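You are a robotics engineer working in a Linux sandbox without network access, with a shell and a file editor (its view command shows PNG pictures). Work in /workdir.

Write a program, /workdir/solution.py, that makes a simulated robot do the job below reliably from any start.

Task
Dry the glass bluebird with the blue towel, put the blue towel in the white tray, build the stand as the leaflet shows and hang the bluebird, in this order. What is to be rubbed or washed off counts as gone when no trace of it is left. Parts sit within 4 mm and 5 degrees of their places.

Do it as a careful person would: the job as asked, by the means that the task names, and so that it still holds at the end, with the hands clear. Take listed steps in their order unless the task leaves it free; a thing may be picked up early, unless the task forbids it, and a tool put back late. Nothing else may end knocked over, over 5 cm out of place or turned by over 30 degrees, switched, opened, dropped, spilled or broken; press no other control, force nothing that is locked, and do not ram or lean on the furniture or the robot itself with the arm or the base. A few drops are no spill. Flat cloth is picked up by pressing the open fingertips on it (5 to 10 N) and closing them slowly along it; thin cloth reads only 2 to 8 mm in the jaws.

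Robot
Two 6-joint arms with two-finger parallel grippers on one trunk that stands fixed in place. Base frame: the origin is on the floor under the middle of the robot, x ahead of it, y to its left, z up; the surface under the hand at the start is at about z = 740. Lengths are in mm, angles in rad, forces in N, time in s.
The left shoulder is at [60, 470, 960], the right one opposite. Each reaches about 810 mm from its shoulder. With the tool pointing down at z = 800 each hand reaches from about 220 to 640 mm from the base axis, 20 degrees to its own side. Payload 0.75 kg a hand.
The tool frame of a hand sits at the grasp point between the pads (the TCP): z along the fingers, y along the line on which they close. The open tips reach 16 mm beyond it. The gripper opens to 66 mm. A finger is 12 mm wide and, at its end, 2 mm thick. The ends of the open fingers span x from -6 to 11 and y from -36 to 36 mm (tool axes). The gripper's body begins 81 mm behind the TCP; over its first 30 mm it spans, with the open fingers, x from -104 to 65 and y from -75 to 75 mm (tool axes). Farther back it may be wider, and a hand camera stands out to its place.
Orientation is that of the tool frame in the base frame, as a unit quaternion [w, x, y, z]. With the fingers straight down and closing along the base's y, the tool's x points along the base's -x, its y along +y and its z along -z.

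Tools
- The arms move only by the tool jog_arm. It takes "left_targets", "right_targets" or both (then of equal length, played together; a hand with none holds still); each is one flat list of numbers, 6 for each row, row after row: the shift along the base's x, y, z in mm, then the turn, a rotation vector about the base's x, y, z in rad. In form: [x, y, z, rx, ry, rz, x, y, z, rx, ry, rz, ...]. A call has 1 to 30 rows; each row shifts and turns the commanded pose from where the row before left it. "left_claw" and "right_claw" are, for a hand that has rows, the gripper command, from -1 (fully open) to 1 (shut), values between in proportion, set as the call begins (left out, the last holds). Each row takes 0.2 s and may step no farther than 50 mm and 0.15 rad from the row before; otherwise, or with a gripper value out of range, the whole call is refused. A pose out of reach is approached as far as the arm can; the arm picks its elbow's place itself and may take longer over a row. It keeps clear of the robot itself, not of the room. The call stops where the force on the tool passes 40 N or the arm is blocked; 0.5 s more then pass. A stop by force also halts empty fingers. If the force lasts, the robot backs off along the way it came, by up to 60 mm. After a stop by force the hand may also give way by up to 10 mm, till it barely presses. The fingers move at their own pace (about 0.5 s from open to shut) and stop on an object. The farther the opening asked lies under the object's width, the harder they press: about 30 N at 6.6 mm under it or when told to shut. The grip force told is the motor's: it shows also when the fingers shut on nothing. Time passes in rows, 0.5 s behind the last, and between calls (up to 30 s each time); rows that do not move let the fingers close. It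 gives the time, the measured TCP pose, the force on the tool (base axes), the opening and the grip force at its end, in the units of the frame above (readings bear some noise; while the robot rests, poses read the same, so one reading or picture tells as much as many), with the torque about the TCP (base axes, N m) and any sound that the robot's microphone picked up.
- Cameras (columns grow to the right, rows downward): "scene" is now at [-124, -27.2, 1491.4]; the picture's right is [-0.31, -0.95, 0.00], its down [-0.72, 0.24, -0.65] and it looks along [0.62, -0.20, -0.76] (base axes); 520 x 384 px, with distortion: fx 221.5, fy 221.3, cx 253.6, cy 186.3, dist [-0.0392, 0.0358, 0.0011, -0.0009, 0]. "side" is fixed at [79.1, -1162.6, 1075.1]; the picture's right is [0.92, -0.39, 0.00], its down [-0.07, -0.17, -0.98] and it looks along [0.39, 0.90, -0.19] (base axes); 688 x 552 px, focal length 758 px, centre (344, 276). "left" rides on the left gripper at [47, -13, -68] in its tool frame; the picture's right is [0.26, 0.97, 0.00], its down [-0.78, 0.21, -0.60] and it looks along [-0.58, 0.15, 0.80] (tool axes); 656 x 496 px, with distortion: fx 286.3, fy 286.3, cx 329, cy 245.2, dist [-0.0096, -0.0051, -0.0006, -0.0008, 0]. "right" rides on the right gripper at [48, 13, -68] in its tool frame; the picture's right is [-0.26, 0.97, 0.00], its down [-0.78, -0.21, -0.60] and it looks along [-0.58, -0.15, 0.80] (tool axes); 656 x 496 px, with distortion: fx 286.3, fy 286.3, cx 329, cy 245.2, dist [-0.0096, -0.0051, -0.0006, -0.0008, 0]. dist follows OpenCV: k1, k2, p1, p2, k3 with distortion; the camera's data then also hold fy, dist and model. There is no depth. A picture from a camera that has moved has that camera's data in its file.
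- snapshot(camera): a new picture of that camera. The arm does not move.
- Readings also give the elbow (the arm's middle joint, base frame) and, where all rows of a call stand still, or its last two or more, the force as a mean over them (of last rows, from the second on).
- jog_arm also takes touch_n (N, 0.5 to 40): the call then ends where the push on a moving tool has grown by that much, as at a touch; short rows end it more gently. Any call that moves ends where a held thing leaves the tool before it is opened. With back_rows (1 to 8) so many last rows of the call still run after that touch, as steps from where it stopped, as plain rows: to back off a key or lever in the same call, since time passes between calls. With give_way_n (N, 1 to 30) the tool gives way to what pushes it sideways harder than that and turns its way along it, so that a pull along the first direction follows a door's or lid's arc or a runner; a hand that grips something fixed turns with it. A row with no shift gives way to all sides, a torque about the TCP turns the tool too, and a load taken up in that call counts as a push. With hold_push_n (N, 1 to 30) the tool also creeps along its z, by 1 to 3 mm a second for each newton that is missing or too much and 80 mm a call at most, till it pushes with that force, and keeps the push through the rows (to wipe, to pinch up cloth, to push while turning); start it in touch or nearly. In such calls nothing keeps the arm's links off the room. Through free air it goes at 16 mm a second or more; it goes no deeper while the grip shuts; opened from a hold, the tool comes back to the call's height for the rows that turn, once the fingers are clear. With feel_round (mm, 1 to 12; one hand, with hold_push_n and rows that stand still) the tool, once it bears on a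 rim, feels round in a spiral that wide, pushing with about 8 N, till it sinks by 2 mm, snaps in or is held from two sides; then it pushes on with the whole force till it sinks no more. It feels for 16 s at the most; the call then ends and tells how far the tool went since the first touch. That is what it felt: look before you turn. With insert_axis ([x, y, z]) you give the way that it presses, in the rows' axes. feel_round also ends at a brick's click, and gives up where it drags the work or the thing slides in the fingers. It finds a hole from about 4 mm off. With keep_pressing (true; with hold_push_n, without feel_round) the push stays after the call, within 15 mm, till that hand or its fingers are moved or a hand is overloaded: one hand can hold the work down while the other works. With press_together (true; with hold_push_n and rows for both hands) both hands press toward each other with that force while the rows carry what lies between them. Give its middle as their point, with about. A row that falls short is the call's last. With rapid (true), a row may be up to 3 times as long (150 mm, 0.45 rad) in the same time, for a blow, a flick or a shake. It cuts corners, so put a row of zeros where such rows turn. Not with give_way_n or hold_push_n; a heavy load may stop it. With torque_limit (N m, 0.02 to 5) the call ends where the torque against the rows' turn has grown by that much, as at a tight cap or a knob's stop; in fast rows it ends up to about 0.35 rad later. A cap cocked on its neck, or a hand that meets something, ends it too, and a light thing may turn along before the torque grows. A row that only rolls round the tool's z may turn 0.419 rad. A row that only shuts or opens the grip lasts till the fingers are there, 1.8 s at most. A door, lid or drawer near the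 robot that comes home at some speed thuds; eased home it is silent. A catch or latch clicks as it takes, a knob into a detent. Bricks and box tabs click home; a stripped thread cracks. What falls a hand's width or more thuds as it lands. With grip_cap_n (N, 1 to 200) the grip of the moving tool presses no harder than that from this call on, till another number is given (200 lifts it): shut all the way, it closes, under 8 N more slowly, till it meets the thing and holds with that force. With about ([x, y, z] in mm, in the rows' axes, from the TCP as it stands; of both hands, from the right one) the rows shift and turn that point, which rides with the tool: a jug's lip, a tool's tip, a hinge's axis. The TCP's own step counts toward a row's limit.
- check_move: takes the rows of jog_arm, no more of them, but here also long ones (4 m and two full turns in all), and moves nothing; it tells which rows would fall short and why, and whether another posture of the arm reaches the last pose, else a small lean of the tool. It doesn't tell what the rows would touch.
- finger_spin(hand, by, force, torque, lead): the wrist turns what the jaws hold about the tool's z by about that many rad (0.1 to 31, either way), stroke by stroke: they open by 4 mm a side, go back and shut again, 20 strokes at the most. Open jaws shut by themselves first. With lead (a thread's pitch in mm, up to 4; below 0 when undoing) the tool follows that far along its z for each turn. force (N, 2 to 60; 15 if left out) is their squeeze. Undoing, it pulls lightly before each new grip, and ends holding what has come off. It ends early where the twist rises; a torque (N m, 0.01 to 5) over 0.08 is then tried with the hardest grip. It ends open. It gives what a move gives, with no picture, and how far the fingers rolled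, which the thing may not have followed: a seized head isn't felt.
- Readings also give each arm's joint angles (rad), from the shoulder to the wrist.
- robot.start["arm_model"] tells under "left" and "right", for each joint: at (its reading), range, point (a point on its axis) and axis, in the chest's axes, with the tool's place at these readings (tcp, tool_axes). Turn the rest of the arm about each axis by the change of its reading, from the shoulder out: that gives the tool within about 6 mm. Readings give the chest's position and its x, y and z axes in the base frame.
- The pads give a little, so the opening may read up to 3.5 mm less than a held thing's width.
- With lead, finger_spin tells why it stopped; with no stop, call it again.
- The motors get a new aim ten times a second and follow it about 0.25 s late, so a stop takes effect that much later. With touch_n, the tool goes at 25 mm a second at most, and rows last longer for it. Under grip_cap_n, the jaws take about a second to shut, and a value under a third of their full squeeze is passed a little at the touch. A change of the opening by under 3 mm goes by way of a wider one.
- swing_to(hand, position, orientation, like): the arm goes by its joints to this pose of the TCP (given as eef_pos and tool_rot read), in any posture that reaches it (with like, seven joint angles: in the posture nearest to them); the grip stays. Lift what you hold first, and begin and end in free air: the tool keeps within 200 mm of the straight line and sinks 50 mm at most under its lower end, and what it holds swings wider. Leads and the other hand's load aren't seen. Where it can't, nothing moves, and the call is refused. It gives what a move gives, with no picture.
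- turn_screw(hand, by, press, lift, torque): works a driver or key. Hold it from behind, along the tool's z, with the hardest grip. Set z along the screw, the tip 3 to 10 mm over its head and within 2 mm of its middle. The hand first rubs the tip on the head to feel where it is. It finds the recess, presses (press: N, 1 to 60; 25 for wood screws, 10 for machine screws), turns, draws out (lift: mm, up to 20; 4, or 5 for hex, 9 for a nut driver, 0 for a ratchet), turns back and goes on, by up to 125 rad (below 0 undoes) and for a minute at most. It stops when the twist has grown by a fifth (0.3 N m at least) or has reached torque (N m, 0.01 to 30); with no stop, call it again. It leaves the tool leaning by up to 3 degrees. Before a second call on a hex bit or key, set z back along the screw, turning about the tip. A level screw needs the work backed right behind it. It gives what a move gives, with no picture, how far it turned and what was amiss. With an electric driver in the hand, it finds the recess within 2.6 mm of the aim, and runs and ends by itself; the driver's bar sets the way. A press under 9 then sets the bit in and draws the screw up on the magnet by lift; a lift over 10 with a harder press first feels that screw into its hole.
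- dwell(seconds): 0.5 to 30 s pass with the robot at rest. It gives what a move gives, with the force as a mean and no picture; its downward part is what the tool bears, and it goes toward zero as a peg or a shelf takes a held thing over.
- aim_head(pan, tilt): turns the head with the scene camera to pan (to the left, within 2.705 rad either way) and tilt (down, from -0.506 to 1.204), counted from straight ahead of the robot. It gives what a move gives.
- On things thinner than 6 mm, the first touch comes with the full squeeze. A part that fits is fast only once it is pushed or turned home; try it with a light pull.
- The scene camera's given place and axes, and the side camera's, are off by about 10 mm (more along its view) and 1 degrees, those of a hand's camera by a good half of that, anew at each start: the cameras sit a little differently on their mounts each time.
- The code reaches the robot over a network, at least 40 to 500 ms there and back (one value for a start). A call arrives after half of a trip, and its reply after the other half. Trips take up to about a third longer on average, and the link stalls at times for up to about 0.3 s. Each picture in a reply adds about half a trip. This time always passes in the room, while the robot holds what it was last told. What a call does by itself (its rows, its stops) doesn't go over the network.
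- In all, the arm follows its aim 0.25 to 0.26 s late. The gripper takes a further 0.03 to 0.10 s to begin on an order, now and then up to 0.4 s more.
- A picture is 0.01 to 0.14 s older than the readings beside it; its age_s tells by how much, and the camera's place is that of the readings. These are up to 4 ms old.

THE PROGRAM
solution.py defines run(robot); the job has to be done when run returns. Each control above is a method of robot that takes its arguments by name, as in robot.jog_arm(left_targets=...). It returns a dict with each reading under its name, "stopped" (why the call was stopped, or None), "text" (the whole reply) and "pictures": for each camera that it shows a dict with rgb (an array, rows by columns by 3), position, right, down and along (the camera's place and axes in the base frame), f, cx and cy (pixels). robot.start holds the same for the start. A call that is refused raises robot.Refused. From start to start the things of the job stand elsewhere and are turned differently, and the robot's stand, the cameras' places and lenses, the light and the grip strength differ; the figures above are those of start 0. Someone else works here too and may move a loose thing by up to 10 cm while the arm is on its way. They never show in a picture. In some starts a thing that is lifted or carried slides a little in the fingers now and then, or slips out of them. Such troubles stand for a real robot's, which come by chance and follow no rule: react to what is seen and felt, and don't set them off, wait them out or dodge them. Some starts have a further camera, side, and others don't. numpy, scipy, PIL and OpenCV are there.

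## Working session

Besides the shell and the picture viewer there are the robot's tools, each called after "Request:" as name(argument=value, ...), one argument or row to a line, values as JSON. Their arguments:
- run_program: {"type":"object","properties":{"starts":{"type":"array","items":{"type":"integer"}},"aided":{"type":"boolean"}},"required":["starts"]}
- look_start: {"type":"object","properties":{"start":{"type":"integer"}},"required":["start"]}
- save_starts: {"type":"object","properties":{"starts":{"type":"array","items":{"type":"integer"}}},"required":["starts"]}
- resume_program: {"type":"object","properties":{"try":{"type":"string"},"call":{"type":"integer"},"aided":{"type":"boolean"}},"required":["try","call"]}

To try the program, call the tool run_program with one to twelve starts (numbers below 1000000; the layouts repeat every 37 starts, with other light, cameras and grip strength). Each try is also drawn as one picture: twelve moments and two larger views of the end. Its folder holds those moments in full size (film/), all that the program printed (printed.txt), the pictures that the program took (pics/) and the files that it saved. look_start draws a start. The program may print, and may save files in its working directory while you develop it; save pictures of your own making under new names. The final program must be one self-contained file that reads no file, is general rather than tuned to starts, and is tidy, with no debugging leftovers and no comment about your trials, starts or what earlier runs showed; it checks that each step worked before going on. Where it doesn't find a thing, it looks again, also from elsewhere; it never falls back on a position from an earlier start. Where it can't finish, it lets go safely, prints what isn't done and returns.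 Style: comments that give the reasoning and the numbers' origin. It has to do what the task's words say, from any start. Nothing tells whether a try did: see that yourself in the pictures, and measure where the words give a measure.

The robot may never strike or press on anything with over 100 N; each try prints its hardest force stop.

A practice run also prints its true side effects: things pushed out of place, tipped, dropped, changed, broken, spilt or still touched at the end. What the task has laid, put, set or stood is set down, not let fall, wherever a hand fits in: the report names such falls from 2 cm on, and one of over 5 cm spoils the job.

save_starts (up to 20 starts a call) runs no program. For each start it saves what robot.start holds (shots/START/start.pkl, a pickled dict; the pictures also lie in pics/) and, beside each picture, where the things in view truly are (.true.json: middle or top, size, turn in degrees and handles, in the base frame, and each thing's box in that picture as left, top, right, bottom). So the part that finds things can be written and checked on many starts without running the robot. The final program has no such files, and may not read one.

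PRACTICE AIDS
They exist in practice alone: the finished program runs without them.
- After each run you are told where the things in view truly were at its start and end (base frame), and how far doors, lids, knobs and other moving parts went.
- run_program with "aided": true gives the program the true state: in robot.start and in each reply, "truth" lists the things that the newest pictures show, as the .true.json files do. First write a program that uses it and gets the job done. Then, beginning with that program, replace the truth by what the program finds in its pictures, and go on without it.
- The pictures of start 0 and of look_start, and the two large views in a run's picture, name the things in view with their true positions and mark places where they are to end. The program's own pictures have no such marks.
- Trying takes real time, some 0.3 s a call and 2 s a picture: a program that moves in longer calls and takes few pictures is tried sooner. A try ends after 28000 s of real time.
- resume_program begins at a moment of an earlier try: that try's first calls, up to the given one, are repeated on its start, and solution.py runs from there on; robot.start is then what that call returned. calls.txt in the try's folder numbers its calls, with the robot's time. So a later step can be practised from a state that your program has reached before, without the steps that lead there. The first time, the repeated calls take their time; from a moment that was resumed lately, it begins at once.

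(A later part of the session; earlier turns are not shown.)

```bash
cd /workdir && cat src/d_things_search.py src/e_belief.py
```

```text
# ----------------------------------------------------------------------------------------------
# Searching pictures for a thing, with no guess of where it is
# ----------------------------------------------------------------------------------------------
def on_table(p):
    """The part of the table that the arms can work on."""
    return (p[..., 0] > 190) & (p[..., 0] < 900) & (p[..., 1] > -850) & (p[..., 1] < 560)


def climb(poses, score, steps, rng, keep=60):
    """Random hill climbing from the best of the poses; steps gives each round's spread."""
    values = score(poses)
    for spread in steps:
        best = np.argsort(-values)[:keep]
        poses, values, keep = poses[best], values[best], max(8, int(0.8 * keep))
        d = rng.normal(size=(600 // len(best), len(best), 6)) * spread
        tried = pose(poses[:, :3, 3] + d[..., :3], about(2, d[..., 5]) @ about(1, d[..., 4]) @ about(0, d[..., 3]) @ poses[:, :3, :3])
        tried = np.concatenate([poses[None], tried])
        values = score(tried.reshape(-1, 4, 4)).reshape(len(tried), -1)
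        poses, values = tried[values.argmax(0), np.arange(len(best))], values.max(0)
    return poses[values.argmax()], float(values.max())


class Sight:
    """A view together with the depth at which known things and the other arm cover it."""

    def __init__(self, view, boxes):
        self.view, self.eye = view, view.camera[:3, 3]
        rays = view.ray(np.mgrid[1.5:view.width:4, 1.5:view.height:4].T)
        depth = np.min([np.full(rays.shape[:2], 1e4)] + [box.entry(self.eye, rays, 3.0) for box in boxes], 0)
        for *centre, radius in view.arms:
            along = rays @ (centre - self.eye)
            depth[(along > 0) & (norm(centre - self.eye) ** 2 - along ** 2 < radius ** 2)] = 0
        self.depth = np.where(view.hidden, 0, cv2.resize(depth, (view.width, view.height), interpolation=cv2.INTER_NEAREST))
        self.depth[[0, -1]] = self.depth[:, [0, -1]] = 0

    def read(self, points, image, behind=20.0):
        """The image at the points, and whether these are in sight. What is known hides a point
        unless it lies more than behind past it, for there the colour is that thing's own."""
        u, v = np.moveaxis(np.clip(self.view.pixel(points) + 0.5, 0, (self.view.width - 1, self.view.height - 1)).astype(int), -1, 0)
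        return image[v, u], self.depth[v, u] > np.linalg.norm(points - self.eye, axis=-1) + behind

    def trust(self, points):
        """Flat and far views mislead: things overlap in them, and an error of the camera weighs more."""
        line = self.eye - points
        far = np.linalg.norm(line, axis=-1)
        return ramp(line[..., 2] / far, 0.25, 0.7) * ramp(far, 900, 350)

    def off_brass(self):
        """How many pixels each pixel lies outside (below 0: inside) the brass, glints filled in."""
        brass = ndimage.binary_fill_holes(cv2.GaussianBlur(self.view.colours["brass"], (0, 0), 0.7) > 0.42)
        return np.where(brass, 0.5 - ndimage.distance_transform_edt(brass), ndimage.distance_transform_edt(~brass) - 0.5)

    def hook_misfit(self, cube, rng):
        """A function of hook poses: by how many mm, on average, the hook sticks out of the brass
        and the brass about the cube out of the hook."""
        scale = (cube - self.eye) @ self.view.camera[:3, 2] / self.view.focal[0]
        pixels = np.argwhere((self.off_brass < 0) & (self.depth > norm(cube - self.eye) + 30))[:, ::-1]
        pixels = pixels[np.linalg.norm(pixels - self.view.pixel(cube), axis=1) * scale < 55]
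        pixels = rng.permutation(pixels)[:70].astype(np.float32)

        def misfit(poses):
            centres = at(poses, HOOK_BALLS[:, :3])
            off, seen = self.read(centres, self.off_brass, 0)
            out = np.where(seen, np.clip(off * scale + 0.8 * HOOK_BALLS[:, 3], 0, 8), 1.5).mean(1)
            if not len(pixels):
                return out + 8
            apart = np.linalg.norm(self.view.pixel(centres).astype(np.float32)[:, None] - pixels[:, None], axis=-1)
            return out + np.clip((apart * scale - HOOK_BALLS[:, 3]).min(-1), 0, 6).mean(1)
        return misfit


def colour_at(sights, colour, points, trusts, unseen=0.45):
    """How far the points show a colour class, as a mean over the views that see them."""
    total, weight = 0.03 * unseen, 0.03
    for sight, trust in zip(sights, trusts):
        values, seen = sight.read(points, sight.view.colours[colour.split()[-1]])
        total, weight = total + trust * seen * (1 - values if colour.startswith("not") else values), weight + trust * seen
    return total / weight


def likeness(sights, looks, poses):
    """From 0 to 1; a geometric mean, so that each group of points must agree."""
    trusts = [sight.trust(at(poses, looks[0][1].mean(0)[None]) * (1, 1, 0) + TABLE * EZ) for sight in sights]
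    return np.exp(np.mean([np.log(0.03 + colour_at(sights, colour, at(poses, points), trusts).mean(-1)) for colour, points in looks], 0)) - 0.03


def search(sights, looks, rests, rng, allowed=on_table):
    """The likeliest pose and its likeness. Each guess puts a point of the first group on a pixel
    of its colour."""
    (colour, points), guesses = looks[0], []
    for sight in sights:
        pixels, n = np.argwhere((sight.view.colours[colour] > 0.5) & (sight.depth > 0))[:, ::-1], 1000 + 4000 // len(sights)
        spots = sight.view.on_level(pixels, TABLE + at(rests[0], points)[:, 2].mean())
        # Far pixels cover more of the table, so they are drawn more often.
        chance = sight.trust(spots) * allowed(spots) * sight.read(spots, sight.depth, 0)[1] * ((spots - sight.eye) ** 2).sum(1)
        if chance.any():
            guess = pose(R=about(2, rng.uniform(-np.pi, np.pi, n))) @ rests[rng.integers(len(rests), size=n)]
            offsets = at(guess, points)[np.arange(n), rng.integers(len(points), size=n)]
            spots = sight.view.on_level(rng.choice(pixels, n, p=chance / chance.sum()), TABLE + offsets[:, 2:])
            guesses.append(shifted(guess, spots - offsets))
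    if not guesses:
        return None, 0.0
    size = np.linalg.norm(points - points.mean(0), axis=1).max() + 40
    middle = pose(np.vstack([p for _, p in looks]).mean(0))       # turn about the middle
    best, value = climb(np.vstack(guesses) @ middle, lambda T: likeness(sights, looks, T @ inv(middle)) * allowed(T[:, :3, 3]),
                        [s * size / 120 * vec(1, 1, 0, 0, 0, 1.3 / size) for s in (14, 12, 10, 8, 6, 5, 4, 3, 2, 1.5)], rng)
    return best @ inv(middle), value


def find_cube(sights, rng, allowed):
    """The middle of the hook's cube, which may lie on the table or lean on something, and its likeness."""
    T, value = search(sights, LOOKS["cube"], pose(np.outer((15, 7, 11, 19, 23, 28, 34), EZ)), rng, allowed)
    return (None if T is None else T[:3, 3]), value


# About the middle of its cube.
HOOK_MIDDLE = pose((0, 0, CUBE / 2))
HOOK_BALLS = np.vstack([[(0, 0, CUBE / 2, 7)], [(x, y, CUBE / 2 + z, 3.5) for x in (-3.6, 3.6) for y in (-3.6, 3.6) for z in (-4, 4)],
                        balls_along((0, 0, -3), (0, 0, -16.5), 3.0), *[balls_along(a, b, 1.2, 4.5)[1:] for a, b in zip(WIRE, WIRE[1:])]])
HOOK_BALLS[:, 2] -= CUBE / 2


def find_hook(sights, cube, rng):
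    """The pose in which the hook best explains the brass in close views, and its misfit. It may
    lie, stand or lean in any way, so all turns are tried."""
    misfits = [sight.hook_misfit(cube, rng) for sight in sights]

    def score(poses):
        sunk = np.clip(TABLE - 1.5 - (at(poses, HOOK_BALLS[:, :3])[..., 2] - HOOK_BALLS[:, 3]).min(1), 0, None)
        return -sum(misfit(poses) for misfit in misfits) / len(misfits) - 0.1 * sunk

    best, value = climb(pose(cube + 1.5 * rng.normal(size=(3000, 3)), Rotation.random(3000, rng).as_matrix()), score,
                        [s * vec(1, 1, 1, 0.08, 0.08, 0.08) for s in (3, 2.5, 2.5, 2, 2, 1.5, 1.5, 1, 1, 0.7, 0.7, 0.5, 0.4, 0.3)], rng)
    return best @ inv(HOOK_MIDDLE), -value


def find_towel(sights, step=4):
    """The pose of the largest light blue patch (y along its longer side). A patch that runs out
    of sight has no known middle and does not count."""
    cells = np.mgrid[190:900:step, -700:560:step, TABLE + 10:TABLE + 11].T[0]
    trusts = [sight.trust(cells) for sight in sights]
    blue, open_ = (colour_at(sights, "blue", cells, trusts, unseen) for unseen in (0, 1))
    labels, count = ndimage.label(ndimage.binary_opening(ndimage.binary_closing(blue > 0.4, iterations=2), iterations=2))
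    if not count:
        return None
    cloth = labels == 1 + np.argmax(np.bincount(labels.ravel())[1:])
    rim = ndimage.binary_dilation(cloth, iterations=3) & ~cloth
    if cloth.sum() * step ** 2 < 60 * 80 or np.mean((open_ - blue)[rim] > 0.5) > 0.3:
        return None
    middle, (width, length), angle = cv2.minAreaRect(cells[cloth][:, :2].astype(np.float32))
    return flat(*(cells[cloth][:, :2].mean(0) + middle) / 2, np.radians(angle + 90 * (width > length)))


def glints(view, T, step=0.4):
    """For each pane of the bird at T its brightest small spot, in units of the table's brightness;
    NaN where the pane is out of sight. Dry glass is even, while each bead of water glints."""
    plane = np.mgrid[-60:55:step, -90:75:step, BIRD_FACE:BIRD_FACE + 1].T[0]
    pixels = view.pixel(at(T, plane))
    face = cv2.GaussianBlur(view.sample(pixels), (0, 0), 0.3 / step)
    spots = cv2.morphologyEx(face, cv2.MORPH_TOPHAT, cv2.getStructuringElement(cv2.MORPH_ELLIPSE, (9, 9))).mean(-1)
    peaks, seen, out = spots == ndimage.maximum_filter(spots, 5), view.sees(pixels, 8), []
    for _, corners in PANES:
        pane = cv2.fillPoly(np.zeros(spots.shape, np.uint8), [np.round((corners[:, :2] - plane[0, 0, :2]) / step).astype(np.int32)], 1)
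        inner = cv2.distanceTransform(pane, cv2.DIST_L2, 5) * step > 2.0        # clear of the bright lead
        out.append((spots * peaks)[inner & seen].max() if seen[inner].mean() > 0.8 else np.nan)
    return np.array(out)

# ----------------------------------------------------------------------------------------------
# What is known. One Kalman filter holds the errors of both arms and of the cameras' mounts along
# with the poses of the things, so every picture of a known thing also calibrates the arm.
# ----------------------------------------------------------------------------------------------
# An arm's error: six joint offsets, the shift (3) and lean (2) of its foot, the hand's sag and the
# shoulder's. The spreads cover the 2 to 6 degrees and few millimetres that the readings may be off.
ARM_ERROR = vec(0, -0.004, 0, 0, 0, 0, 0, 0, -2, 0, 0, -0.005, 0)
ARM_SPREAD = vec(0.025, 0.012, 0.012, 0.05, 0.025, 0.04, 3, 3, 3, 0.006, 0.006, 0.002, 0.004)
# What that leaves unexplained at one posture; it fades as the arm moves on.
SLACK_SPREAD = vec(0.5, 0.5, 0.5, 0.003, 0.003, 0.003)
MOUNT_SPREAD = vec(6, 6, 6, 0.008, 0.008, 0.008)
# The part of one fit's error that more edge points would not average away.
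FIT_FLOOR = vec(0.12, 0.12, 0.12, 0.0015, 0.0015, 0.0015)
FOUND_SPREAD = vec(3, 3, 3, 0.05, 0.05, 0.03)       # of a pose that a search gives
BLOOM = 0.35        # px by which blur may shift all edges of a thing outward or inward


def lying(shift, yaw):
    """The spread of a thing that rests flat on the table."""
    return vec(shift, shift, 0.1, 0.001, 0.001, yaw)


def loose(shift, angle):
    return vec(shift, shift, shift, angle, angle, angle)


def spread_about(spread, lever):
    """The covariance of a pose whose errors are the given ones at a point lever short of its origin."""
    J = carried_to(np.eye(6), lever)
    return J @ np.diag(np.square(spread)) @ J.T


def bent_arm(side, q, error):
    """The true tool pose for read joints q; q or error may be an array."""
    e = np.asarray(error, float)
    q = q + e[..., :6]
    q[..., 1] += e[..., 12] * np.sin(q[..., 1] + UPPER_KINK)
    T = forward(side, q)[0]
    lean = about(0, e[..., 9]) @ about(1, e[..., 10])
    p = (lean @ (T[..., :3, 3] - SHOULDER[side])[..., None])[..., 0] + SHOULDER[side] + e[..., 6:9]
    sag = e[..., 11:12] * np.cross(T[..., :3, 2] - 0.16 * T[..., :3, 0], -EZ)
    return pose(p, about(0, sag[..., 0]) @ about(1, sag[..., 1]) @ lean @ T[..., :3, :3])


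def carried_to(J, lever):
    """The Jacobian of a pose's nudge, for a point that lies lever away on the same body."""
    return np.vstack([J[:3] + np.cross(J[3:].T, lever).T, J[3:]])


class Belief:
    def __init__(self):
        self.value, self.slot, self.parent, self.joints = {}, {}, {}, {}
        self.P = np.zeros((0, 0))

    def put(self, name, value, spread, parent=None):
        """Sets a vector or a pose (in the parent's frame) anew. spread may be a covariance."""
        cov = np.diag(np.square(spread)) if np.ndim(spread) == 1 else spread
        if name not in self.slot:
            self.slot[name] = slice(len(self.P), len(self.P) + len(cov))
            self.P = np.pad(self.P, (0, len(cov)))
        s = self.slot[name]
        self.P[s, :], self.P[:, s] = 0, 0
        self.P[s, s] = cov
        self.value[name], self.parent[name] = np.array(value, float), parent

    def attach(self, name, parent):
        """From now on the thing moves with parent (None: it stays put). What is known of it is kept."""
        J = self.jacobian(name) if parent is None else self.relative(name, parent)
        outer = np.eye(4) if parent is None else self[parent]
        change = np.eye(len(self.P))
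        change[self.slot[name]] = np.kron(np.eye(2), outer[:3, :3].T) @ J
        self.value[name], self.parent[name], self.P = inv(outer) @ self[name], parent, change @ self.P @ change.T

    def loosen(self, name, spread):
        s = self.slot[name]
        self.P[s, s] += np.diag(np.square(spread)) if np.ndim(spread) == 1 else spread

    def doubt(self, name):
        return np.sqrt(np.diag(self.P)[self.slot[name]])

    def move_arm(self, side, q):
        way = norm((q - self.joints.get(side, q)) * vec(1, 1, 1, 0.5, 0.5, 0.3))
        self.joints[side] = q
        if way > 1e-4:
            keep, s = np.exp(-0.05 - way / 0.4), self.slot[side + " slack"]
            self.value[side + " slack"] = keep * self.value[side + " slack"]
            self.P[s, :] *= keep
            self.P[:, s] *= keep
            self.P[s, s] += np.diag(SLACK_SPREAD ** 2) * (1 - keep ** 2)

    def tool_at(self, side, q, value=None):
        value = value or self.value
        T, slack = bent_arm(side, q, value[side]), value[side + " slack"]
        return pose(T[..., :3, 3] + slack[:3], turn(slack[3:]) @ T[..., :3, :3])

    def __getitem__(self, name):
        return self.frame(name, self.value)

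    def frame(self, name, value):
        if name in SHOULDER:
            return self.tool_at(name, self.joints[name], value)
        return value[name] if self.parent[name] is None else self.frame(self.parent[name], value) @ value[name]

    def jacobian(self, name):
        """How a frame is nudged (base axes, about its origin) by a change of the state."""
        J = np.zeros((6, len(self.P)))
        if name in SHOULDER:
            steps = np.vstack([0 * ARM_SPREAD, np.diag(0.01 * ARM_SPREAD)])
            T = bent_arm(name, self.joints[name], self.value[name] + steps)
            d = np.c_[T[1:, :3, 3] - T[0, :3, 3], turn_of(T[1:, :3, :3] @ T[0, :3, :3].T)]
            J[:, self.slot[name]] = d.T / (0.01 * ARM_SPREAD)
            J[:, self.slot[name + " slack"]] = np.eye(6)
        elif self.parent[name] is None:
            J[:, self.slot[name]] = np.eye(6)
        else:
            outer = self[self.parent[name]]
            J = carried_to(self.jacobian(self.parent[name]), self[name][:3, 3] - outer[:3, 3])
            J[:, self.slot[name]] += np.kron(np.eye(2), outer[:3, :3])
        return J

    def relative(self, name, other):
        """How name is nudged as seen from other."""
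        return self.jacobian(name) - carried_to(self.jacobian(other), self[name][:3, 3] - self[other][:3, 3])

    def between(self, name, point, other):
        """The covariance (base axes) of a point of one thing as seen from another."""
        J = carried_to(self.relative(name, other), self[name][:3, :3] @ point)[:3]
        return J @ self.P @ J.T

    def changed(self, step):
        return {name: nudged(v, step[self.slot[name]]) if v.ndim == 2 else v + step[self.slot[name]]
                for name, v in self.value.items()}

    def measure(self, H, miss, spread):
        """Takes in that H @ (change of the state) should be miss."""
        H = np.atleast_2d(H)
        gain = self.P @ H.T @ np.linalg.inv(H @ self.P @ H.T + np.diag(np.square(np.atleast_1d(spread))))
        self.value = self.changed(gain @ np.atleast_1d(miss))
        self.P -= gain @ H @ self.P
        self.P = (self.P + self.P.T) / 2

    def fit(self, views, names, blockers=(), tries=1, rng=None, found=None):
        """Fits the named things' outlines to the views, from the present guess (or from where a
        search has found the first thing) and from tries - 1 draws about it. Returns the best Fit;
        nothing changes until it is accepted."""
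        pairs = [(view, k) for view in views for k in range(len(names))]
        H = np.vstack([self.relative(names[k], view.name) for view, k in pairs])
        first, P, best = np.zeros(len(self.P)), self.P, None
        if found is not None:
            gain = P @ H[:6].T @ np.linalg.inv(H[:6] @ P @ H[:6].T + np.diag(FOUND_SPREAD ** 2))
            first, P = gain @ gap_between(self[names[0]], found), P - gain @ H[:6] @ P
        for attempt in range(tries):
            start = first
            if attempt:
                w, v = np.linalg.eigh(P)
                start = first + 1.2 * v @ (np.sqrt(np.maximum(w, 0)) * rng.normal(size=len(w)))
            fit = Fit(self, pairs, list(names) + list(blockers), H, start, H @ P @ H.T)
            if best is None or fit.score > best.score:
                best = fit
            if best.share > 0.9 and best.surprise < 12:
                break
        return best

    def state(self):
        return dict(self.value), dict(self.slot), dict(self.parent), self.P.copy()

    def restore(self, state):
        self.value, self.slot, self.parent, self.P = dict(state[0]), dict(state[1]), dict(state[2]), state[3].copy()

    def accept(self, fit):
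        self.value = self.changed(fit.step)
        self.P -= fit.gain @ fit.H @ self.P
        self.P = (self.P + self.P.T) / 2


class Fit:
    """An iterated Kalman update on edge points, sought within an ever smaller reach."""

    def __init__(self, belief, pairs, names, H, step, doubt):
        self.H, self.step, self.gain = H, step, np.zeros(H.T.shape)
        self.count = self.matched = 0
        self.share, self.surprise, self.score, self.parts = 0.0, 0.0, -1e9, {}
        PH = belief.P @ H.T
        S, size = H @ PH, len(H)
        reach = None
        while True:
            value = belief.changed(self.step)
            things = [(kind_of(n).edges, belief.frame(n, value)) for n in names]
            seen = []
            for i, (view, k) in enumerate(pairs):
                camera, T = belief.frame(view.name, value), things[k][1]
                rows = visible_outline(view, camera, things, k)
                if len(rows) > 3:
                    seen.append((slice(6 * i, 6 * i + 6), view, camera, T, rows, names[k]))
            if not seen:
                return
            if reach is None:           # begin as wide as the outline may be off
                wide = [np.sqrt(np.mean(np.sum((G @ doubt[s, s]) * G, 1))) for s, view, camera, T, rows, _ in seen
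                        for G in [self.slopes(view, camera, T, rows, n) for n in np.eye(2)]]
                reach = float(np.clip(3 * max(wide), 4, 24))
            terms = []
            for s, view, camera, T, rows, name in seen:
                edge, normal, strength = find_edges(view, camera, T, rows, reach)
                miss = ((edge - view.pixel(at(T, rows[:, :3]), camera)) * normal).sum(1)
                terms.append((s, self.slopes(view, camera, T, rows, normal), miss, np.clip(strength / 0.04 - 0.25, 0, 1), name))
            now = after = H @ self.step
            for scale in (1.0, 0.5, 0.3, 0.25):
                N, pull = np.zeros((size, size)), np.zeros(size)
                for s, G, miss, trust, _ in terms:
                    w = trust / (1 + ((miss - G @ (after - now)[s]) / (scale * reach)) ** 2) ** 2 / (0.3 + 0.25 * reach) ** 2
                    GW = (G - w @ G / (w.sum() + BLOOM ** -2)).T * w       # a bloom of the whole outline tells nothing
                    soften = np.linalg.inv(np.eye(6) + GW @ G * FIT_FLOOR ** 2)
                    N[s, s], pull[s] = soften @ GW @ G, soften @ GW @ (miss + G @ now[s])
                damp = np.linalg.inv(np.eye(size) + N @ S)
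                after = S @ damp @ pull
            self.step, self.gain = PH @ damp @ pull, PH @ damp @ N
            if reach == 2:
                break
            reach = max(2, reach * 0.72)
        self.surprise = float(after @ damp @ pull)       # chi-square of the change
        for s, G, miss, trust, name in terms:
            good = int(((trust > 0.3) & (np.abs(miss - G @ (after - now)[s]) < 1.0)).sum())
            self.parts[name] = np.add(self.parts.get(name, 0), (good, len(miss)))
        self.matched, self.count = np.sum(list(self.parts.values()), 0)
        self.share = self.matched / self.count
        self.score = self.matched - 0.5 * (self.count - self.matched) - 0.3 * self.surprise

    @staticmethod
    def slopes(view, camera, T, rows, normal):
        """Pixels along the normals for each nudge of the thing."""
        points = at(T, rows[:, :3])
        here = view.pixel(points, camera)
        g = np.stack([((view.pixel(points + 0.05 * e, camera) - here) * normal).sum(1) for e in np.eye(3)], 1) / 0.05
        return np.hstack([g, np.cross(points - T[:3, 3], g)])
```

```bash
cd /workdir && cat src/f_arm.py
```

```text
# ----------------------------------------------------------------------------------------------
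# The arms. All poses given to an Arm are true ones; it turns them into commands.
# ----------------------------------------------------------------------------------------------
# A joint stays put until its command leads by the edge of a friction band: LAG_WIDTH to either
# side of a middle that gravity shifts by LAG_SAG for each 300 mm of the joint's lever. Both were
# measured in slow steps to and fro; they differ by a third from one start to another.
LAG_WIDTH = vec(0.002, 0.011, 0.006, 0.002, 0.003, 0.002)
LAG_SAG = vec(0, 0.011, 0.005, 0.012, 0.004, 0)
LAG_LOCAL = vec(0.0015, 0.004, 0.003, 0.003, 0.003, 0.002)      # what that leaves open at one posture
SEEN_STEP = vec(0.0011, 0.0011, 0.0013, 0.003, 0.002, 0.004)    # a smaller change is lost in the encoders' steps


def arm_jacobian(side, q):
    T = forward(side, q + 1e-4 * np.vstack([np.zeros(6), np.eye(6)]))[0]
    return np.c_[T[1:, :3, 3] - T[0, :3, 3], turn_of(T[1:, :3, :3] @ T[0, :3, :3].T)].T / 1e-4


class Lag:
    """A Kalman filter on how far the commands lead the joints. Its state: the error of the tracked
    command (the robot never tells it), then for each joint the sag, the width and both edges' rest."""

    def __init__(self, side):
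        self.side = side
        self.x = np.r_[np.zeros(6), LAG_SAG, LAG_WIDTH, np.zeros(12)]
        self.P = np.diag(np.r_[np.zeros(6), 0.3 * LAG_SAG, 0.3 * LAG_WIDTH, LAG_LOCAL, LAG_LOCAL] ** 2)

    def lose_command(self):
        self.P[:6], self.P[:, :6] = 0, 0
        self.P[:6, :6] = np.diag(loose(4.0, 0.012) ** 2)

    def rows(self, q, push):
        J = arm_jacobian(self.side, q)
        frame = np.eye(6)
        frame[3:, 3:] = forward(self.side, q)[0][:3, :3]
        return np.hstack([-np.linalg.solve(J, frame)] + [np.diag(d) for d in (J[2] / 300, push, (1 + push) / 2, (1 - push) / 2)])

    def lead(self, q, push):
        return self.rows(q, push) @ self.x

    def learn(self, q, push, lead, which, way):
        """Takes in the leads of the joints that slid; returns the tracked command's correction."""
        keep = np.exp(-0.02 - way / 0.4)
        self.x[18:] *= keep
        self.P[18:] *= keep
        self.P[:, 18:] *= keep
        self.P[18:, 18:] += np.diag(np.tile(LAG_LOCAL, 2) ** 2) * (1 - keep ** 2)
        H = self.rows(q, push)[which]
        noise = (0.5 * SEEN_STEP + min(way, 0.3) * 0.008)[which]        # a fast joint coasts into its band
        gain = self.P @ H.T @ np.linalg.inv(H @ self.P @ H.T + np.diag(noise ** 2))
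        self.x += gain @ np.clip(lead[which] - H @ self.x, -0.04, 0.04)
        self.P -= gain @ H @ self.P
        error, self.x[:6] = self.x[:6].copy(), 0
        return error


class Arm:
    def __init__(self, rig, side):
        self.rig, self.side, self.belief = rig, side, rig.belief
        self.held, self.least_gap, self.grey = None, 0.0, None
        self.way_on, self.way_back = [], []         # tool poses that it is about to pass, and that lead out of touch
        self.lens = View(rig.last["pictures"][side])
        self.told_mount = inv(self.reading()) @ self.lens.told
        self.lag = Lag(side)
        self.belief.put(side, ARM_ERROR, ARM_SPREAD)
        self.belief.put(side + " slack", np.zeros(6), SLACK_SPREAD)
        self.belief.put(side + " camera", self.told_mount, MOUNT_SPREAD, side)
        self.belief.move_arm(side, inverse(side, self.reading()))
        self.guess_command()

    def guess_command(self):
        q, self.push = self.belief.joints[self.side], np.zeros(6)
        self.command = forward(self.side, q + self.lag.lead(q, self.push))[0]
        self.lag.lose_command()

    def value(self, name):
        return self.rig.last[self.side + "_" + name]

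    def reading(self):
        w, x, y, z = self.value("tool_rot")
        return pose(self.value("eef_pos"), Rotation.from_quat([x, y, z, w]).as_matrix())

    @property
    def tool(self):
        return self.belief[self.side]

    @property
    def opening(self):
        return max(float(self.value("finger_gap")), 0.0)

    def read_joints(self, T):
        """The joint readings at which the tool truly stands at T (any array of poses)."""
        want = inverse(self.side, T)
        q = want - self.belief.value[self.side][:6]
        for _ in range(3):
            q = q + np.nan_to_num(want - inverse(self.side, self.belief.tool_at(self.side, q)))
        return q

    @property
    def other(self):
        return self.rig.right if self.side == "left" else self.rig.left

    @property
    def posture(self):
        return inverse(self.side, self.tool)

    def balls(self, q, opening=None, load=True):
        T, elbow, wrist = forward(self.side, q)
        own = [finger_balls(self.opening if opening is None else opening), palm_balls(self.side)]
        if load and self.held:
            own.append(moved_balls(self.belief.value[self.held], kind_of(self.held).balls))
        return np.concatenate([moved_balls(T, np.vstack(own)), link_balls(self.side, elbow, wrist)], -2)

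    def room(self, q, ignore=(), opening=None, load=True):
        """The least gap to anything, the other arm included, for any array of true postures."""
        mine = self.balls(np.nan_to_num(q), opening, load)
        least = clearance(mine, self.rig.obstacles(ignore))
        if "other arm" not in ignore:
            theirs = self.other.balls(inverse(self.other.side, np.array([self.other.tool, *self.other.way_on]))).reshape(-1, 4)
            theirs = theirs[np.isfinite(theirs).all(1)]
            flat_ = mine.reshape(-1, 4)
            square = (flat_[:, :3] ** 2).sum(1)[:, None] + (theirs[:, :3] ** 2).sum(1) - 2 * flat_[:, :3] @ theirs[:, :3].T
            gaps = (np.sqrt(np.maximum(square, 0)) - theirs[:, 3]).min(1) - flat_[:, 3]
            least = np.minimum(least, gaps.reshape(mine.shape[:-1]).min(-1) - 8)
        return least

    def strain(self, T, opening, ignore=(), slack=0.0):
        """A cost for each of an array of tool poses: it grows toward the joints' limits and toward
        things near the fingers or the arm, and is infinite where the empty hand cannot be."""
        q = inverse(self.side, T)
        bend, palm = joint_room(q) + 0.02 * slack, palm_balls(self.side)
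        cost, ok = np.full(bend.shape, np.inf), bend > 0.03
        ok &= (T[..., 2, :3] @ palm[:, :3].T + T[..., 2, 3:] - palm[:, 3]).min(-1) > TABLE
        if ok.any():
            _, first, again = np.unique(np.round(q[ok], 4), axis=0, return_index=True, return_inverse=True)
            balls, n = self.balls(q[ok][first], opening, load=False), 2 * len(FINGER_BALLS)
            boxes = self.rig.obstacles(ignore)
            fingers, rest = (clearance(part, boxes)[again.ravel()] + slack for part in (balls[:, :n], balls[:, n:]))
            cost[ok] = np.where((fingers > 0) & (rest > 3), 0.25 / (bend[ok] + 0.1) + 1 / (np.abs(fingers) + 0.7) + 8 / (np.abs(rest) + 3), np.inf)
        return cost

    def send(self, commands, **options):
        """Plays commanded poses. It is a trouble if the arm is stopped or loses what it holds."""
        for k in range(0, len(commands), 30):
            rows = []
            for T in commands[k:k + 30]:
                rows += [float(x) for x in gap_between(self.command, T)]
                self.command = T
            try:
                reply = self.rig.call("jog_arm", **{self.side + "_targets": rows}, **options)
                stopped = reply["stopped"] or ("out of reach" if "out of reach" in reply["text"] else None)
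            except self.rig.robot.Refused as refusal:
                stopped = str(refusal)
            if stopped or "hold_push_n" in options:
                self.guess_command()
            self.rig.check_grips()
            if stopped and "feel_round" not in options:
                raise Trouble("the %s arm was stopped: %s" % (self.side, stopped))

    def follow(self, poses):
        """Moves through true poses, one to a row. Each joint's command leads by what friction will
        hold back, and a first row takes that up where a joint turns round."""
        before = self.belief.joints[self.side]
        q = np.vstack([before, self.read_joints(np.array(poses))])
        if not np.isfinite(q).all():
            raise Trouble("a pose is out of the %s arm's reach" % self.side)
        commands, anchor, moved = [], before.copy(), np.zeros(6)
        for k in range(1, len(q)):
            ahead = q[min(k + 1, len(q) - 1)] - anchor
            moves = np.abs(ahead) > SEEN_STEP
            push = np.where(moves, np.sign(ahead), self.push if k > 1 else 0)
            anchor = np.where(moves, q[k], anchor)
            if k == 1 and np.any(push * (push - self.push)):
                commands.append(q[0] + self.lag.lead(q[0], push))
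            moved = np.where(push == self.push, moved, 0) + q[k] - q[k - 1]
            self.push = push
            commands.append(q[k] + self.lag.lead(q[k], push))
        commands += commands[-1:]
        rows, last = [], self.command
        for T in forward(self.side, np.array(commands))[0]:
            d = gap_between(last, T)
            n = int(max(norm(d[:3]) / 49, norm(d[3:]) / 0.148)) + 1
            rows += [nudged(last, d * (k + 1) / n) for k in range(n)]
            last = T
        self.send(rows)
        if not self.rig.touching:
            now = self.belief.joints[self.side]
            short = (q[-1] - now) * self.push
            told = (moved * self.push - short > 0.5 * SEEN_STEP) | (short > SEEN_STEP)
            error = self.lag.learn(now, self.push, commands[-1] - now, told & (self.push != 0), norm(q[-1] - before))
            self.command = pose(self.command[:3, 3] + error[:3], self.command[:3, :3] @ turn(error[3:]))

    def line(self, *poses, speed=40.0):
        """In straight lines through the poses, at about that many mm a second."""
        rows = []
        for start, end in zip((self.tool, *poses), poses):
            d = gap_between(start, end)
            n = int(max(norm(d[:3]), 150 * norm(d[3:])) / (0.2 * speed)) + 1
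            rows += [nudged(start, d * (k + 1) / n) for k in range(n)]
        self.follow(rows)

    def miss(self, T, point=(0, 0, 0)):
        """How far a point of the tool frame is from where it would be at T."""
        return norm(at(self.tool, point) - at(T, point))

    def settle(self, T, tolerance=0.8, point=(0, 0, 0)):
        for _ in range(3):
            self.line(T, speed=25)
            if self.miss(T, point) < tolerance:
                break

    def travel(self, T, margin=20.0, speed=180.0):
        """To T through free air; tells whether there was a way."""
        start, goal = self.posture, inverse(self.side, T)
        if joint_room(goal) < -0.05:
            return False
        ends = np.array([start, goal])
        tight, places = self.room(ends) - 1.5, forward(self.side, ends)[0][:, :3, 3]
        if tight[1] < -1.5:
            return False

        def free(q):        # the margin may be less near an end that has less room itself
            far = np.linalg.norm(forward(self.side, q)[0][:, None, :3, 3] - places, axis=-1)
            return self.room(q) > np.minimum(margin, (tight + 0.15 * far).min(1))

        path = find_path(start, goal, free, self.rig.rng)
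        if path is None:
            return False
        dense = forward(self.side, np.vstack([np.linspace(a, b, int(norm(b - a) / 0.01) + 2)[1:] for a, b in zip(path, path[1:])]))[0]
        steps = np.maximum(np.linalg.norm(np.diff(dense[:, :3, 3], axis=0), axis=1),
                           300 * np.linalg.norm(np.diff(dense[:, :3, :3], axis=0), axis=(1, 2)) / np.sqrt(2))
        way = np.r_[0, np.cumsum(steps)]
        n = int(way[-1] / (0.2 * speed)) + 3
        share = np.arange(1, n + 1) / n
        share -= np.sin(2 * np.pi * share) / (2 * np.pi) * min(1.0, 3.0 / n + 0.15)    # ease in and out
        self.way_back = []
        self.follow(dense[np.minimum(np.searchsorted(way, share * way[-1] - 1e-6), len(dense) - 1)])
        return True

    def jaws(self, opening):
        self.send([self.command], **{self.side + "_claw": float(np.clip(1 - opening / 33.0, -1, 1))})

    def look(self):
        view = View(self.rig.robot.snapshot(camera=self.side)["pictures"][self.side])
        self.belief.move_arm(self.side, inverse(self.side, view.told @ inv(self.told_mount)))
        view.name, view.camera = self.side + " camera", self.belief[self.side + " camera"]
        view.hidden = finger_mask(view, self.belief.value[view.name], self.opening)
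        view.arms = self.other.balls(self.other.posture, load=False)
        if self.grey is None:       # the first look is at the table, and the exposure never changes
            self.grey = view.table_colour()
        view.balance(self.grey)
        return view
```

```bash
cd /workdir && cat src/g_rig.py
```

```text
# ----------------------------------------------------------------------------------------------
# The robot as a whole: what stands in its way, and looking
# ----------------------------------------------------------------------------------------------
HOME = {"left": pose((300, 400, 1050), tool_axes(0, 0)), "right": pose((300, -560, 1050), tool_axes(0, 0))}
ROOM = {"table": Box((150, -1500, 600), (1200, 900, TABLE)), "platform": Box((-400, -700, 600), (185, 700, 835))}
# Until the table has been surveyed, anything as tall as an upright may stand on it, and a leaflet at its back.
UNSEEN = {"unseen": Box((200, -1500, 600), (1200, 900, TABLE + 215)), "unseen back": Box((590, -1500, 600), (1200, 900, TABLE + 275))}
# Overlapping patches that cover each arm's part of the table, from the middle outward.
ZONES = {"right": [(530, -20), (460, -250), (640, -330), (520, -470)], "left": [(530, 0), (440, 190), (640, 20)]}
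RODS = ("first upright", "second upright")
# What a thing may lie on or against; these must not mask it in a search.
PARTNERS = {"bird": ("block",), "holder": RODS, "upright": ("holder", "bar"), "bar": ("hook",), "hook": ("bar", "holder"),
            "towel": ("base", "bird", "block", "bar", "holder", "hook")}


def patch(centre, half_x, half_y):
    return grid((-half_x, 0, half_x), (-half_y, 0, half_y), 0) + centre


def steep_and_new(eyes, centre, weight=1.0):
    """Rates lines of sight: from above, and from where none of the eyes has been."""
    used = [unit(eye - centre) for eye in eyes]
    return lambda lines: 2 * unit(lines)[:, 2] + weight * np.min([np.linalg.norm(unit(lines) - u, axis=1) for u in used] + [np.full(len(lines), 0.7)], 0)


class Rig:
    def __init__(self, robot):
        self.robot, self.last = robot, robot.start
        self.rng, self.belief, self.touching = np.random.default_rng(1), Belief(), False
        self.room, self.lost, self.kept = dict(ROOM), set(), 0
        self.low, self.high = np.full(2, 1e4), np.full(2, -1e4)     # the bounds of where the job's things were seen
        self.arms = self.left, self.right = Arm(self, "left"), Arm(self, "right")

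    def call(self, name, **arguments):
        self.last = getattr(self.robot, name)(**arguments)
        for arm in self.arms:
            q = inverse(arm.side, arm.reading())
            if np.isfinite(q).all():
                self.belief.move_arm(arm.side, q)
        return self.last

    def lose(self, name):
        """The thing is not where it was. Its old place only tells where to begin to look."""
        if self.belief.parent[name]:
            self.belief.attach(name, None)
        self.lost.add(name)

    def check_grips(self):
        for arm in self.arms:
            if arm.held and arm.opening < arm.least_gap:
                name, arm.held = arm.held, None
                self.lose(name)
                raise Trouble("the %s slipped out of the %s hand" % (name, arm.side))

    def things(self):
        return [name for name in self.belief.value if name.split()[-1] in KINDS and kind_of(name).solids and name not in self.lost]

    def obstacles(self, ignore=()):
        boxes = [box for name, box in self.room.items() if name not in ignore]
        if "unseen" not in self.room:       # other people's things lie to the right of the job's, and a leaflet stands behind them
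            boxes += [Box((150, -1500, 600), (1200, self.low[1] - 25, TABLE + 22)), Box((590, -1500, 600), (1200, self.low[1] - 110, TABLE + 275))]
        for name in self.things():
            if name not in ignore and name not in (self.left.held, self.right.held):
                boxes += [box.moved(self.belief[name]) for box in kind_of(name).solids]
        return boxes

    @contextlib.contextmanager
    def reserving(self, placed):
        """Counts things as if they stood at these places too; placed holds (name, pose)."""
        before = self.room
        self.room = {**before, **{(len(before), k, j): box.moved(T) for k, (name, T) in enumerate(placed) for j, box in enumerate(kind_of(name).solids)}}
        try:
            yield
        finally:
            self.room = before

    def park(self, arm):
        if arm.miss(HOME[arm.side]) > 30 and not any(arm.travel(HOME[arm.side], margin) for margin in (25, 12, 5)):
            raise Trouble("the %s arm has no free way back" % arm.side)

    def viewpoints(self, arm, points, distance, worth, through, margin):
        """Tool poses, best first, from which the hand's camera has the points in free sight, from
        not much farther than distance. worth rates the lines from the points to the camera;
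        through names the things that the points belong to."""
        n, mount, lens = 6000, self.belief.value[arm.side + " camera"], arm.lens
        lens.hidden = finger_mask(lens, mount, arm.opening)
        # Draw the tool's axes about the outward direction, and the spot in the picture.
        out = points.mean(0) - SHOULDER[arm.side]
        R = tool_axes(np.arctan2(out[1], out[0]) + self.rng.normal(size=n) * 0.9, self.rng.uniform(-0.3, 1.9, n), self.rng.uniform(-2.9, 2.9, n))
        spot = self.rng.uniform((-0.55, -0.6, 1), (0.55, 0.4, 1), (n, 3))
        far = distance * np.exp(self.rng.uniform(0, 0.8, n))
        sight = (R @ (unit(spot) @ mount[:3, :3].T)[..., None])[..., 0] * far[:, None]
        T = pose(points.mean(0) - sight - R @ mount[:3, 3], R)
        q = inverse(arm.side, T)
        keep = (joint_room(q) > 0.06) & (sight[:, 2] < 0.25 * far)
        T, q, sight, far = T[keep], q[keep], sight[keep], far[keep]
        cameras = T @ mount
        eyes = cameras[:, None, :3, 3]
        pixels = lens.pixel((points - eyes) @ cameras[:, :3, :3], np.eye(4))
        seen = np.all([lens.sees(pixels + d) for d in ((25, 0), (-25, 0), (0, 25), (0, -25))], 0)
        seen &= ~balls_block(arm.other.balls(arm.other.posture, load=False), points, eyes)
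        for name in set(self.things()) - set(through):
            for box in kind_of(name).solids:
                seen &= box.moved(self.belief[name]).entry(points, eyes - points) > 1
        score = 4 * seen.mean(1) - np.log(far / distance) - 0.12 * np.linalg.norm(q - arm.posture, axis=1) + worth(-sight)
        best = [k for k in np.argsort(-score)[:600] if seen[k].any()]
        for k in range(0, len(best), 50):
            yield from T[best[k:k + 50]][arm.room(q[best[k:k + 50]]) > margin]

    def view(self, arm, points, distance, worth, through, margin=22.0):
        for T in itertools.islice(self.viewpoints(arm, points, distance, worth, through, margin), 0, 60, 12):
            if arm.travel(T, margin):
                return arm.look()
        return None

    def keep(self, view):
        """Gives a view its own camera pose in the belief, so that it serves after the arm has moved
        on. The last ten are kept."""
        name, self.kept = "view %d" % (self.kept % 10), self.kept + 1
        self.belief.put(name, np.eye(4), np.zeros(6), view.name)
        self.belief.attach(name, None)
        view.name, view.number = name, self.kept
        return view

    def overview(self, points, distance, earlier=(), novelty=1.0, arm=None):
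        """A kept view of points on the table, by that arm or else by the nearer free one."""
        centre = points.mean(0)
        arms = [arm] if arm else sorted((a for a in self.arms if not a.held), key=lambda a: norm(centre - SHOULDER[a.side]))
        for arm in arms:
            if not arm.other.held and norm(arm.other.tool[:2, 3] - centre[:2]) < 380:
                self.park(arm.other)
            arm.jaws(66)
            worth = steep_and_new([view.camera[:3, 3] for view in earlier], centre, novelty)
            view = self.view(arm, points, distance, worth, set(self.things()) - {"leaflet"}, 25)
            if view is not None:
                return [self.keep(view)]
        return []

    def edge_fit(self, views, name, tries=2, found=None):
        return self.belief.fit(views, [name], [other for other in self.things() if other != name], tries, self.rng, found)

    def trusted(self, fit, share=0.5):
        """Corrects the belief by a fit if enough of the edges were where they should be."""
        good = bool(fit.count >= 12 and fit.share > share and fit.surprise < 40)
        if good:
            self.belief.accept(fit)
        return good

    def match(self, view, name, tries=2):
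        return self.trusted(self.edge_fit([view], name, tries))

    def sights(self, views, name):
        masks = set(self.things()) - {name, *PARTNERS.get(name.split()[-1], ())}
        for view in views:
            view.camera = self.belief[view.name]
        return [Sight(view, [box.moved(self.belief[other]) for other in masks for box in kind_of(other).covers]) for view in views]

    def note(self, name):
        self.lost.discard(name)
        if name != "leaflet":
            corners = at(self.belief[name], kind_of(name).corners)[:, :2]
            self.low, self.high = np.minimum(self.low, corners.min(0)), np.maximum(self.high, corners.max(0))

    def adopt(self, views, name, poses, spread, share):
        """Starts the thing anew at whichever of the poses its edges bear out best, if any."""
        before, best = self.belief.state(), None
        for T in poses:
            self.belief.put(name, T, spread)
            fit = self.edge_fit(views, name, 4, T)
            if best is None or fit.score > best[0].score:
                best = fit, self.belief.state()
        self.belief.restore(best[1])
        if not self.trusted(best[0], share):
            self.belief.restore(before)
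            return False
        self.note(name)
        return True

    def spot(self, views, name):
        """Finds a thing in the views, also where someone has moved it; tells whether it did."""
        known, kind = name in self.things(), kind_of(name)
        stay = self.edge_fit(views, name, 4) if known else None
        if name == "hook" or (known and self.belief.parent[name]):      # a search in one view cannot tell their poses
            return known and self.trusted(stay, 0.55)
        sights, looks = self.sights(views, name), LOOKS[name.split()[-1]]
        found, value = search(sights, looks, kind.rests, self.rng)
        if value > 0.72 and not (known and likeness(sights, looks, self.belief[name][None])[0] > value - 0.06):
            share = max(0.6, stay.share + 0.1 if known else 0)
            if known and self.trusted(self.edge_fit(views, name, 2, found), share):       # it was the arm that was off
                return True
            if self.adopt(views, name, [found @ twin for twin in kind.twins], lying(40, 0.2), share):
                return True
        return known and self.trusted(stay, 0.55)

    def spot_towel(self, views):
        found = find_towel(self.sights(views, "towel"))
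        if found is None:
            return False
        self.belief.put("towel", shifted(found, (self.support(found[:3, 3], "towel") - TABLE) * EZ), lying(5, 0.1))
        self.note("towel")
        return True

    def support(self, point, name):
        """The height of what the open fingertips would meet about that point."""
        above = ring(point, 30, 8) * (1, 1, 0) + (TABLE + 70) * EZ
        return TABLE + 70 - min(box.entry(above, 0 * above - EZ).min() for box in self.obstacles((name, *RODS)))

    def spot_hook(self, views):
        """Brass lumps in the views are looked at from near by, till one proves to be the hook."""
        sights, tried = self.sights(views, "hook"), [np.zeros(3)]
        for _ in range(3):
            cube, value = find_cube(sights, self.rng, lambda p: on_table(p) & (np.linalg.norm(p[..., None, :] - tried, axis=-1).min(-1) > 40))
            if value < 0.6:
                break
            tried.append(cube)
            close = []
            for distance in (150, 120, 120):
                close += self.overview(patch(cube, 25, 25), distance, close, 3.0)
                near = self.sights(close, "hook")
                better, value = find_cube(near, self.rng, lambda p: np.linalg.norm(p - tried[-1], axis=-1) < 45)
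                if value < 0.6:
                    break
                cube = better
                if len(close) > 1:
                    T, misfit = find_hook(near, cube, self.rng)
                    if misfit < 2.2 and self.adopt(close, "hook", [T], loose(10, 0.15), 0.62):
                        return True
        return False

    def find(self, views, name):
        if name == "towel":
            return self.spot_towel(views)
        return self.spot(views, name) or (name == "hook" and self.spot_hook(views))

    def locate(self, name):
        """Looks for a thing at its last place, then about it, then all over the table."""
        places = [(patch(vec(x, y, TABLE), 130, 180), 380) for zones in ZONES.values() for x, y in zones]
        if name in self.belief.value:
            corners = at(self.belief[name], kind_of(name).corners)
            centre, half = corners.mean(0), np.ptp(corners, axis=0) / 2
            below = vec(*centre[:2], TABLE)
            places.sort(key=lambda place: norm(place[0].mean(0) - below))
            places = [(patch(below, 150, 150), 330)] * 2 + places
            if name not in self.lost:
                places.insert(0, (patch(centre, half[0] + 10, half[1] + 10), 110 + 0.9 * norm(half)))
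        views = []
        for k, (points, distance) in enumerate(places):
            views += self.overview(points, distance, views[-2:])
            views = [view for view in views[-4:] if view.number > self.kept - 10]
            if views and self.find(views, name):
                return
            if k and name in self.things():
                self.lose(name)
        raise Trouble("the %s was not found" % name)

    def calibrate(self, arm):
        """The fingers in their own camera's picture tell where that camera really sits."""
        names, good = ["%s finger%+d" % (arm.side, s) for s in (-1, 1)], []
        for opening in (45, 66):
            arm.jaws(opening)
            view = arm.look()
            view.hidden[:] = False
            for s, name in zip((-1, 1), names):
                self.belief.put(name, pose((0, s * arm.opening / 2, 0)), loose(0.05, 0.0005), arm.side)
            good.append(self.trusted(self.belief.fit([view], names, (), 6, self.rng), 0.6))
        return all(good)

    def survey(self):
        """Both hands look over the table from above. The base is easy to tell in a single view, so
        it calibrates the arms; the other things are then sought in all the views together."""
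        self.room.update(UNSEEN)
        belief, calibrated, views = self.belief, set(), []
        wanted = ("base", "leaflet", "holder", "bird", "tray", "bar", "towel")
        for _ in range(3):
            earlier, views = views, []
            for arm in (self.left, self.right):
                self.park(arm.other)
                for x, y in ZONES[arm.side]:
                    points = patch(vec(x, y, TABLE), 130, 180)
                    view = self.view(arm, points, 380, steep_and_new([v.camera[:3, 3] for v in earlier + views], points.mean(0)), wanted, 25)
                    if view is not None:
                        if arm not in calibrated and self.calibrate(arm):
                            calibrated.add(arm)
                            view = arm.look()
                        self.spot([view], "base")
                        views.append(self.keep(view))
            for name in wanted:
                if name not in belief.value and self.find(views, name):
                    if name == "bird":
                        belief.put("block", flat(*belief[name][:2, 3], yaw_of(belief[name])), lying(2, 0.02))
                    for rod, x in zip(RODS, HOLDER_HOLES[::-1]) if name == "holder" else ():
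                        belief.put(rod, pose((x, 0, HOLDER_FLOOR)), vec(0.7, 0.7, 0.3, 0.012, 0.012, 0.001), "holder")
            if len(calibrated) == 2 and all(name in belief.value for name in wanted):
                break
        else:
            raise Trouble("not found: " + ", ".join(name for name in wanted if name not in belief.value))
        self.room = dict(ROOM)
        if not self.spot_hook(views):
            self.locate("hook")
```

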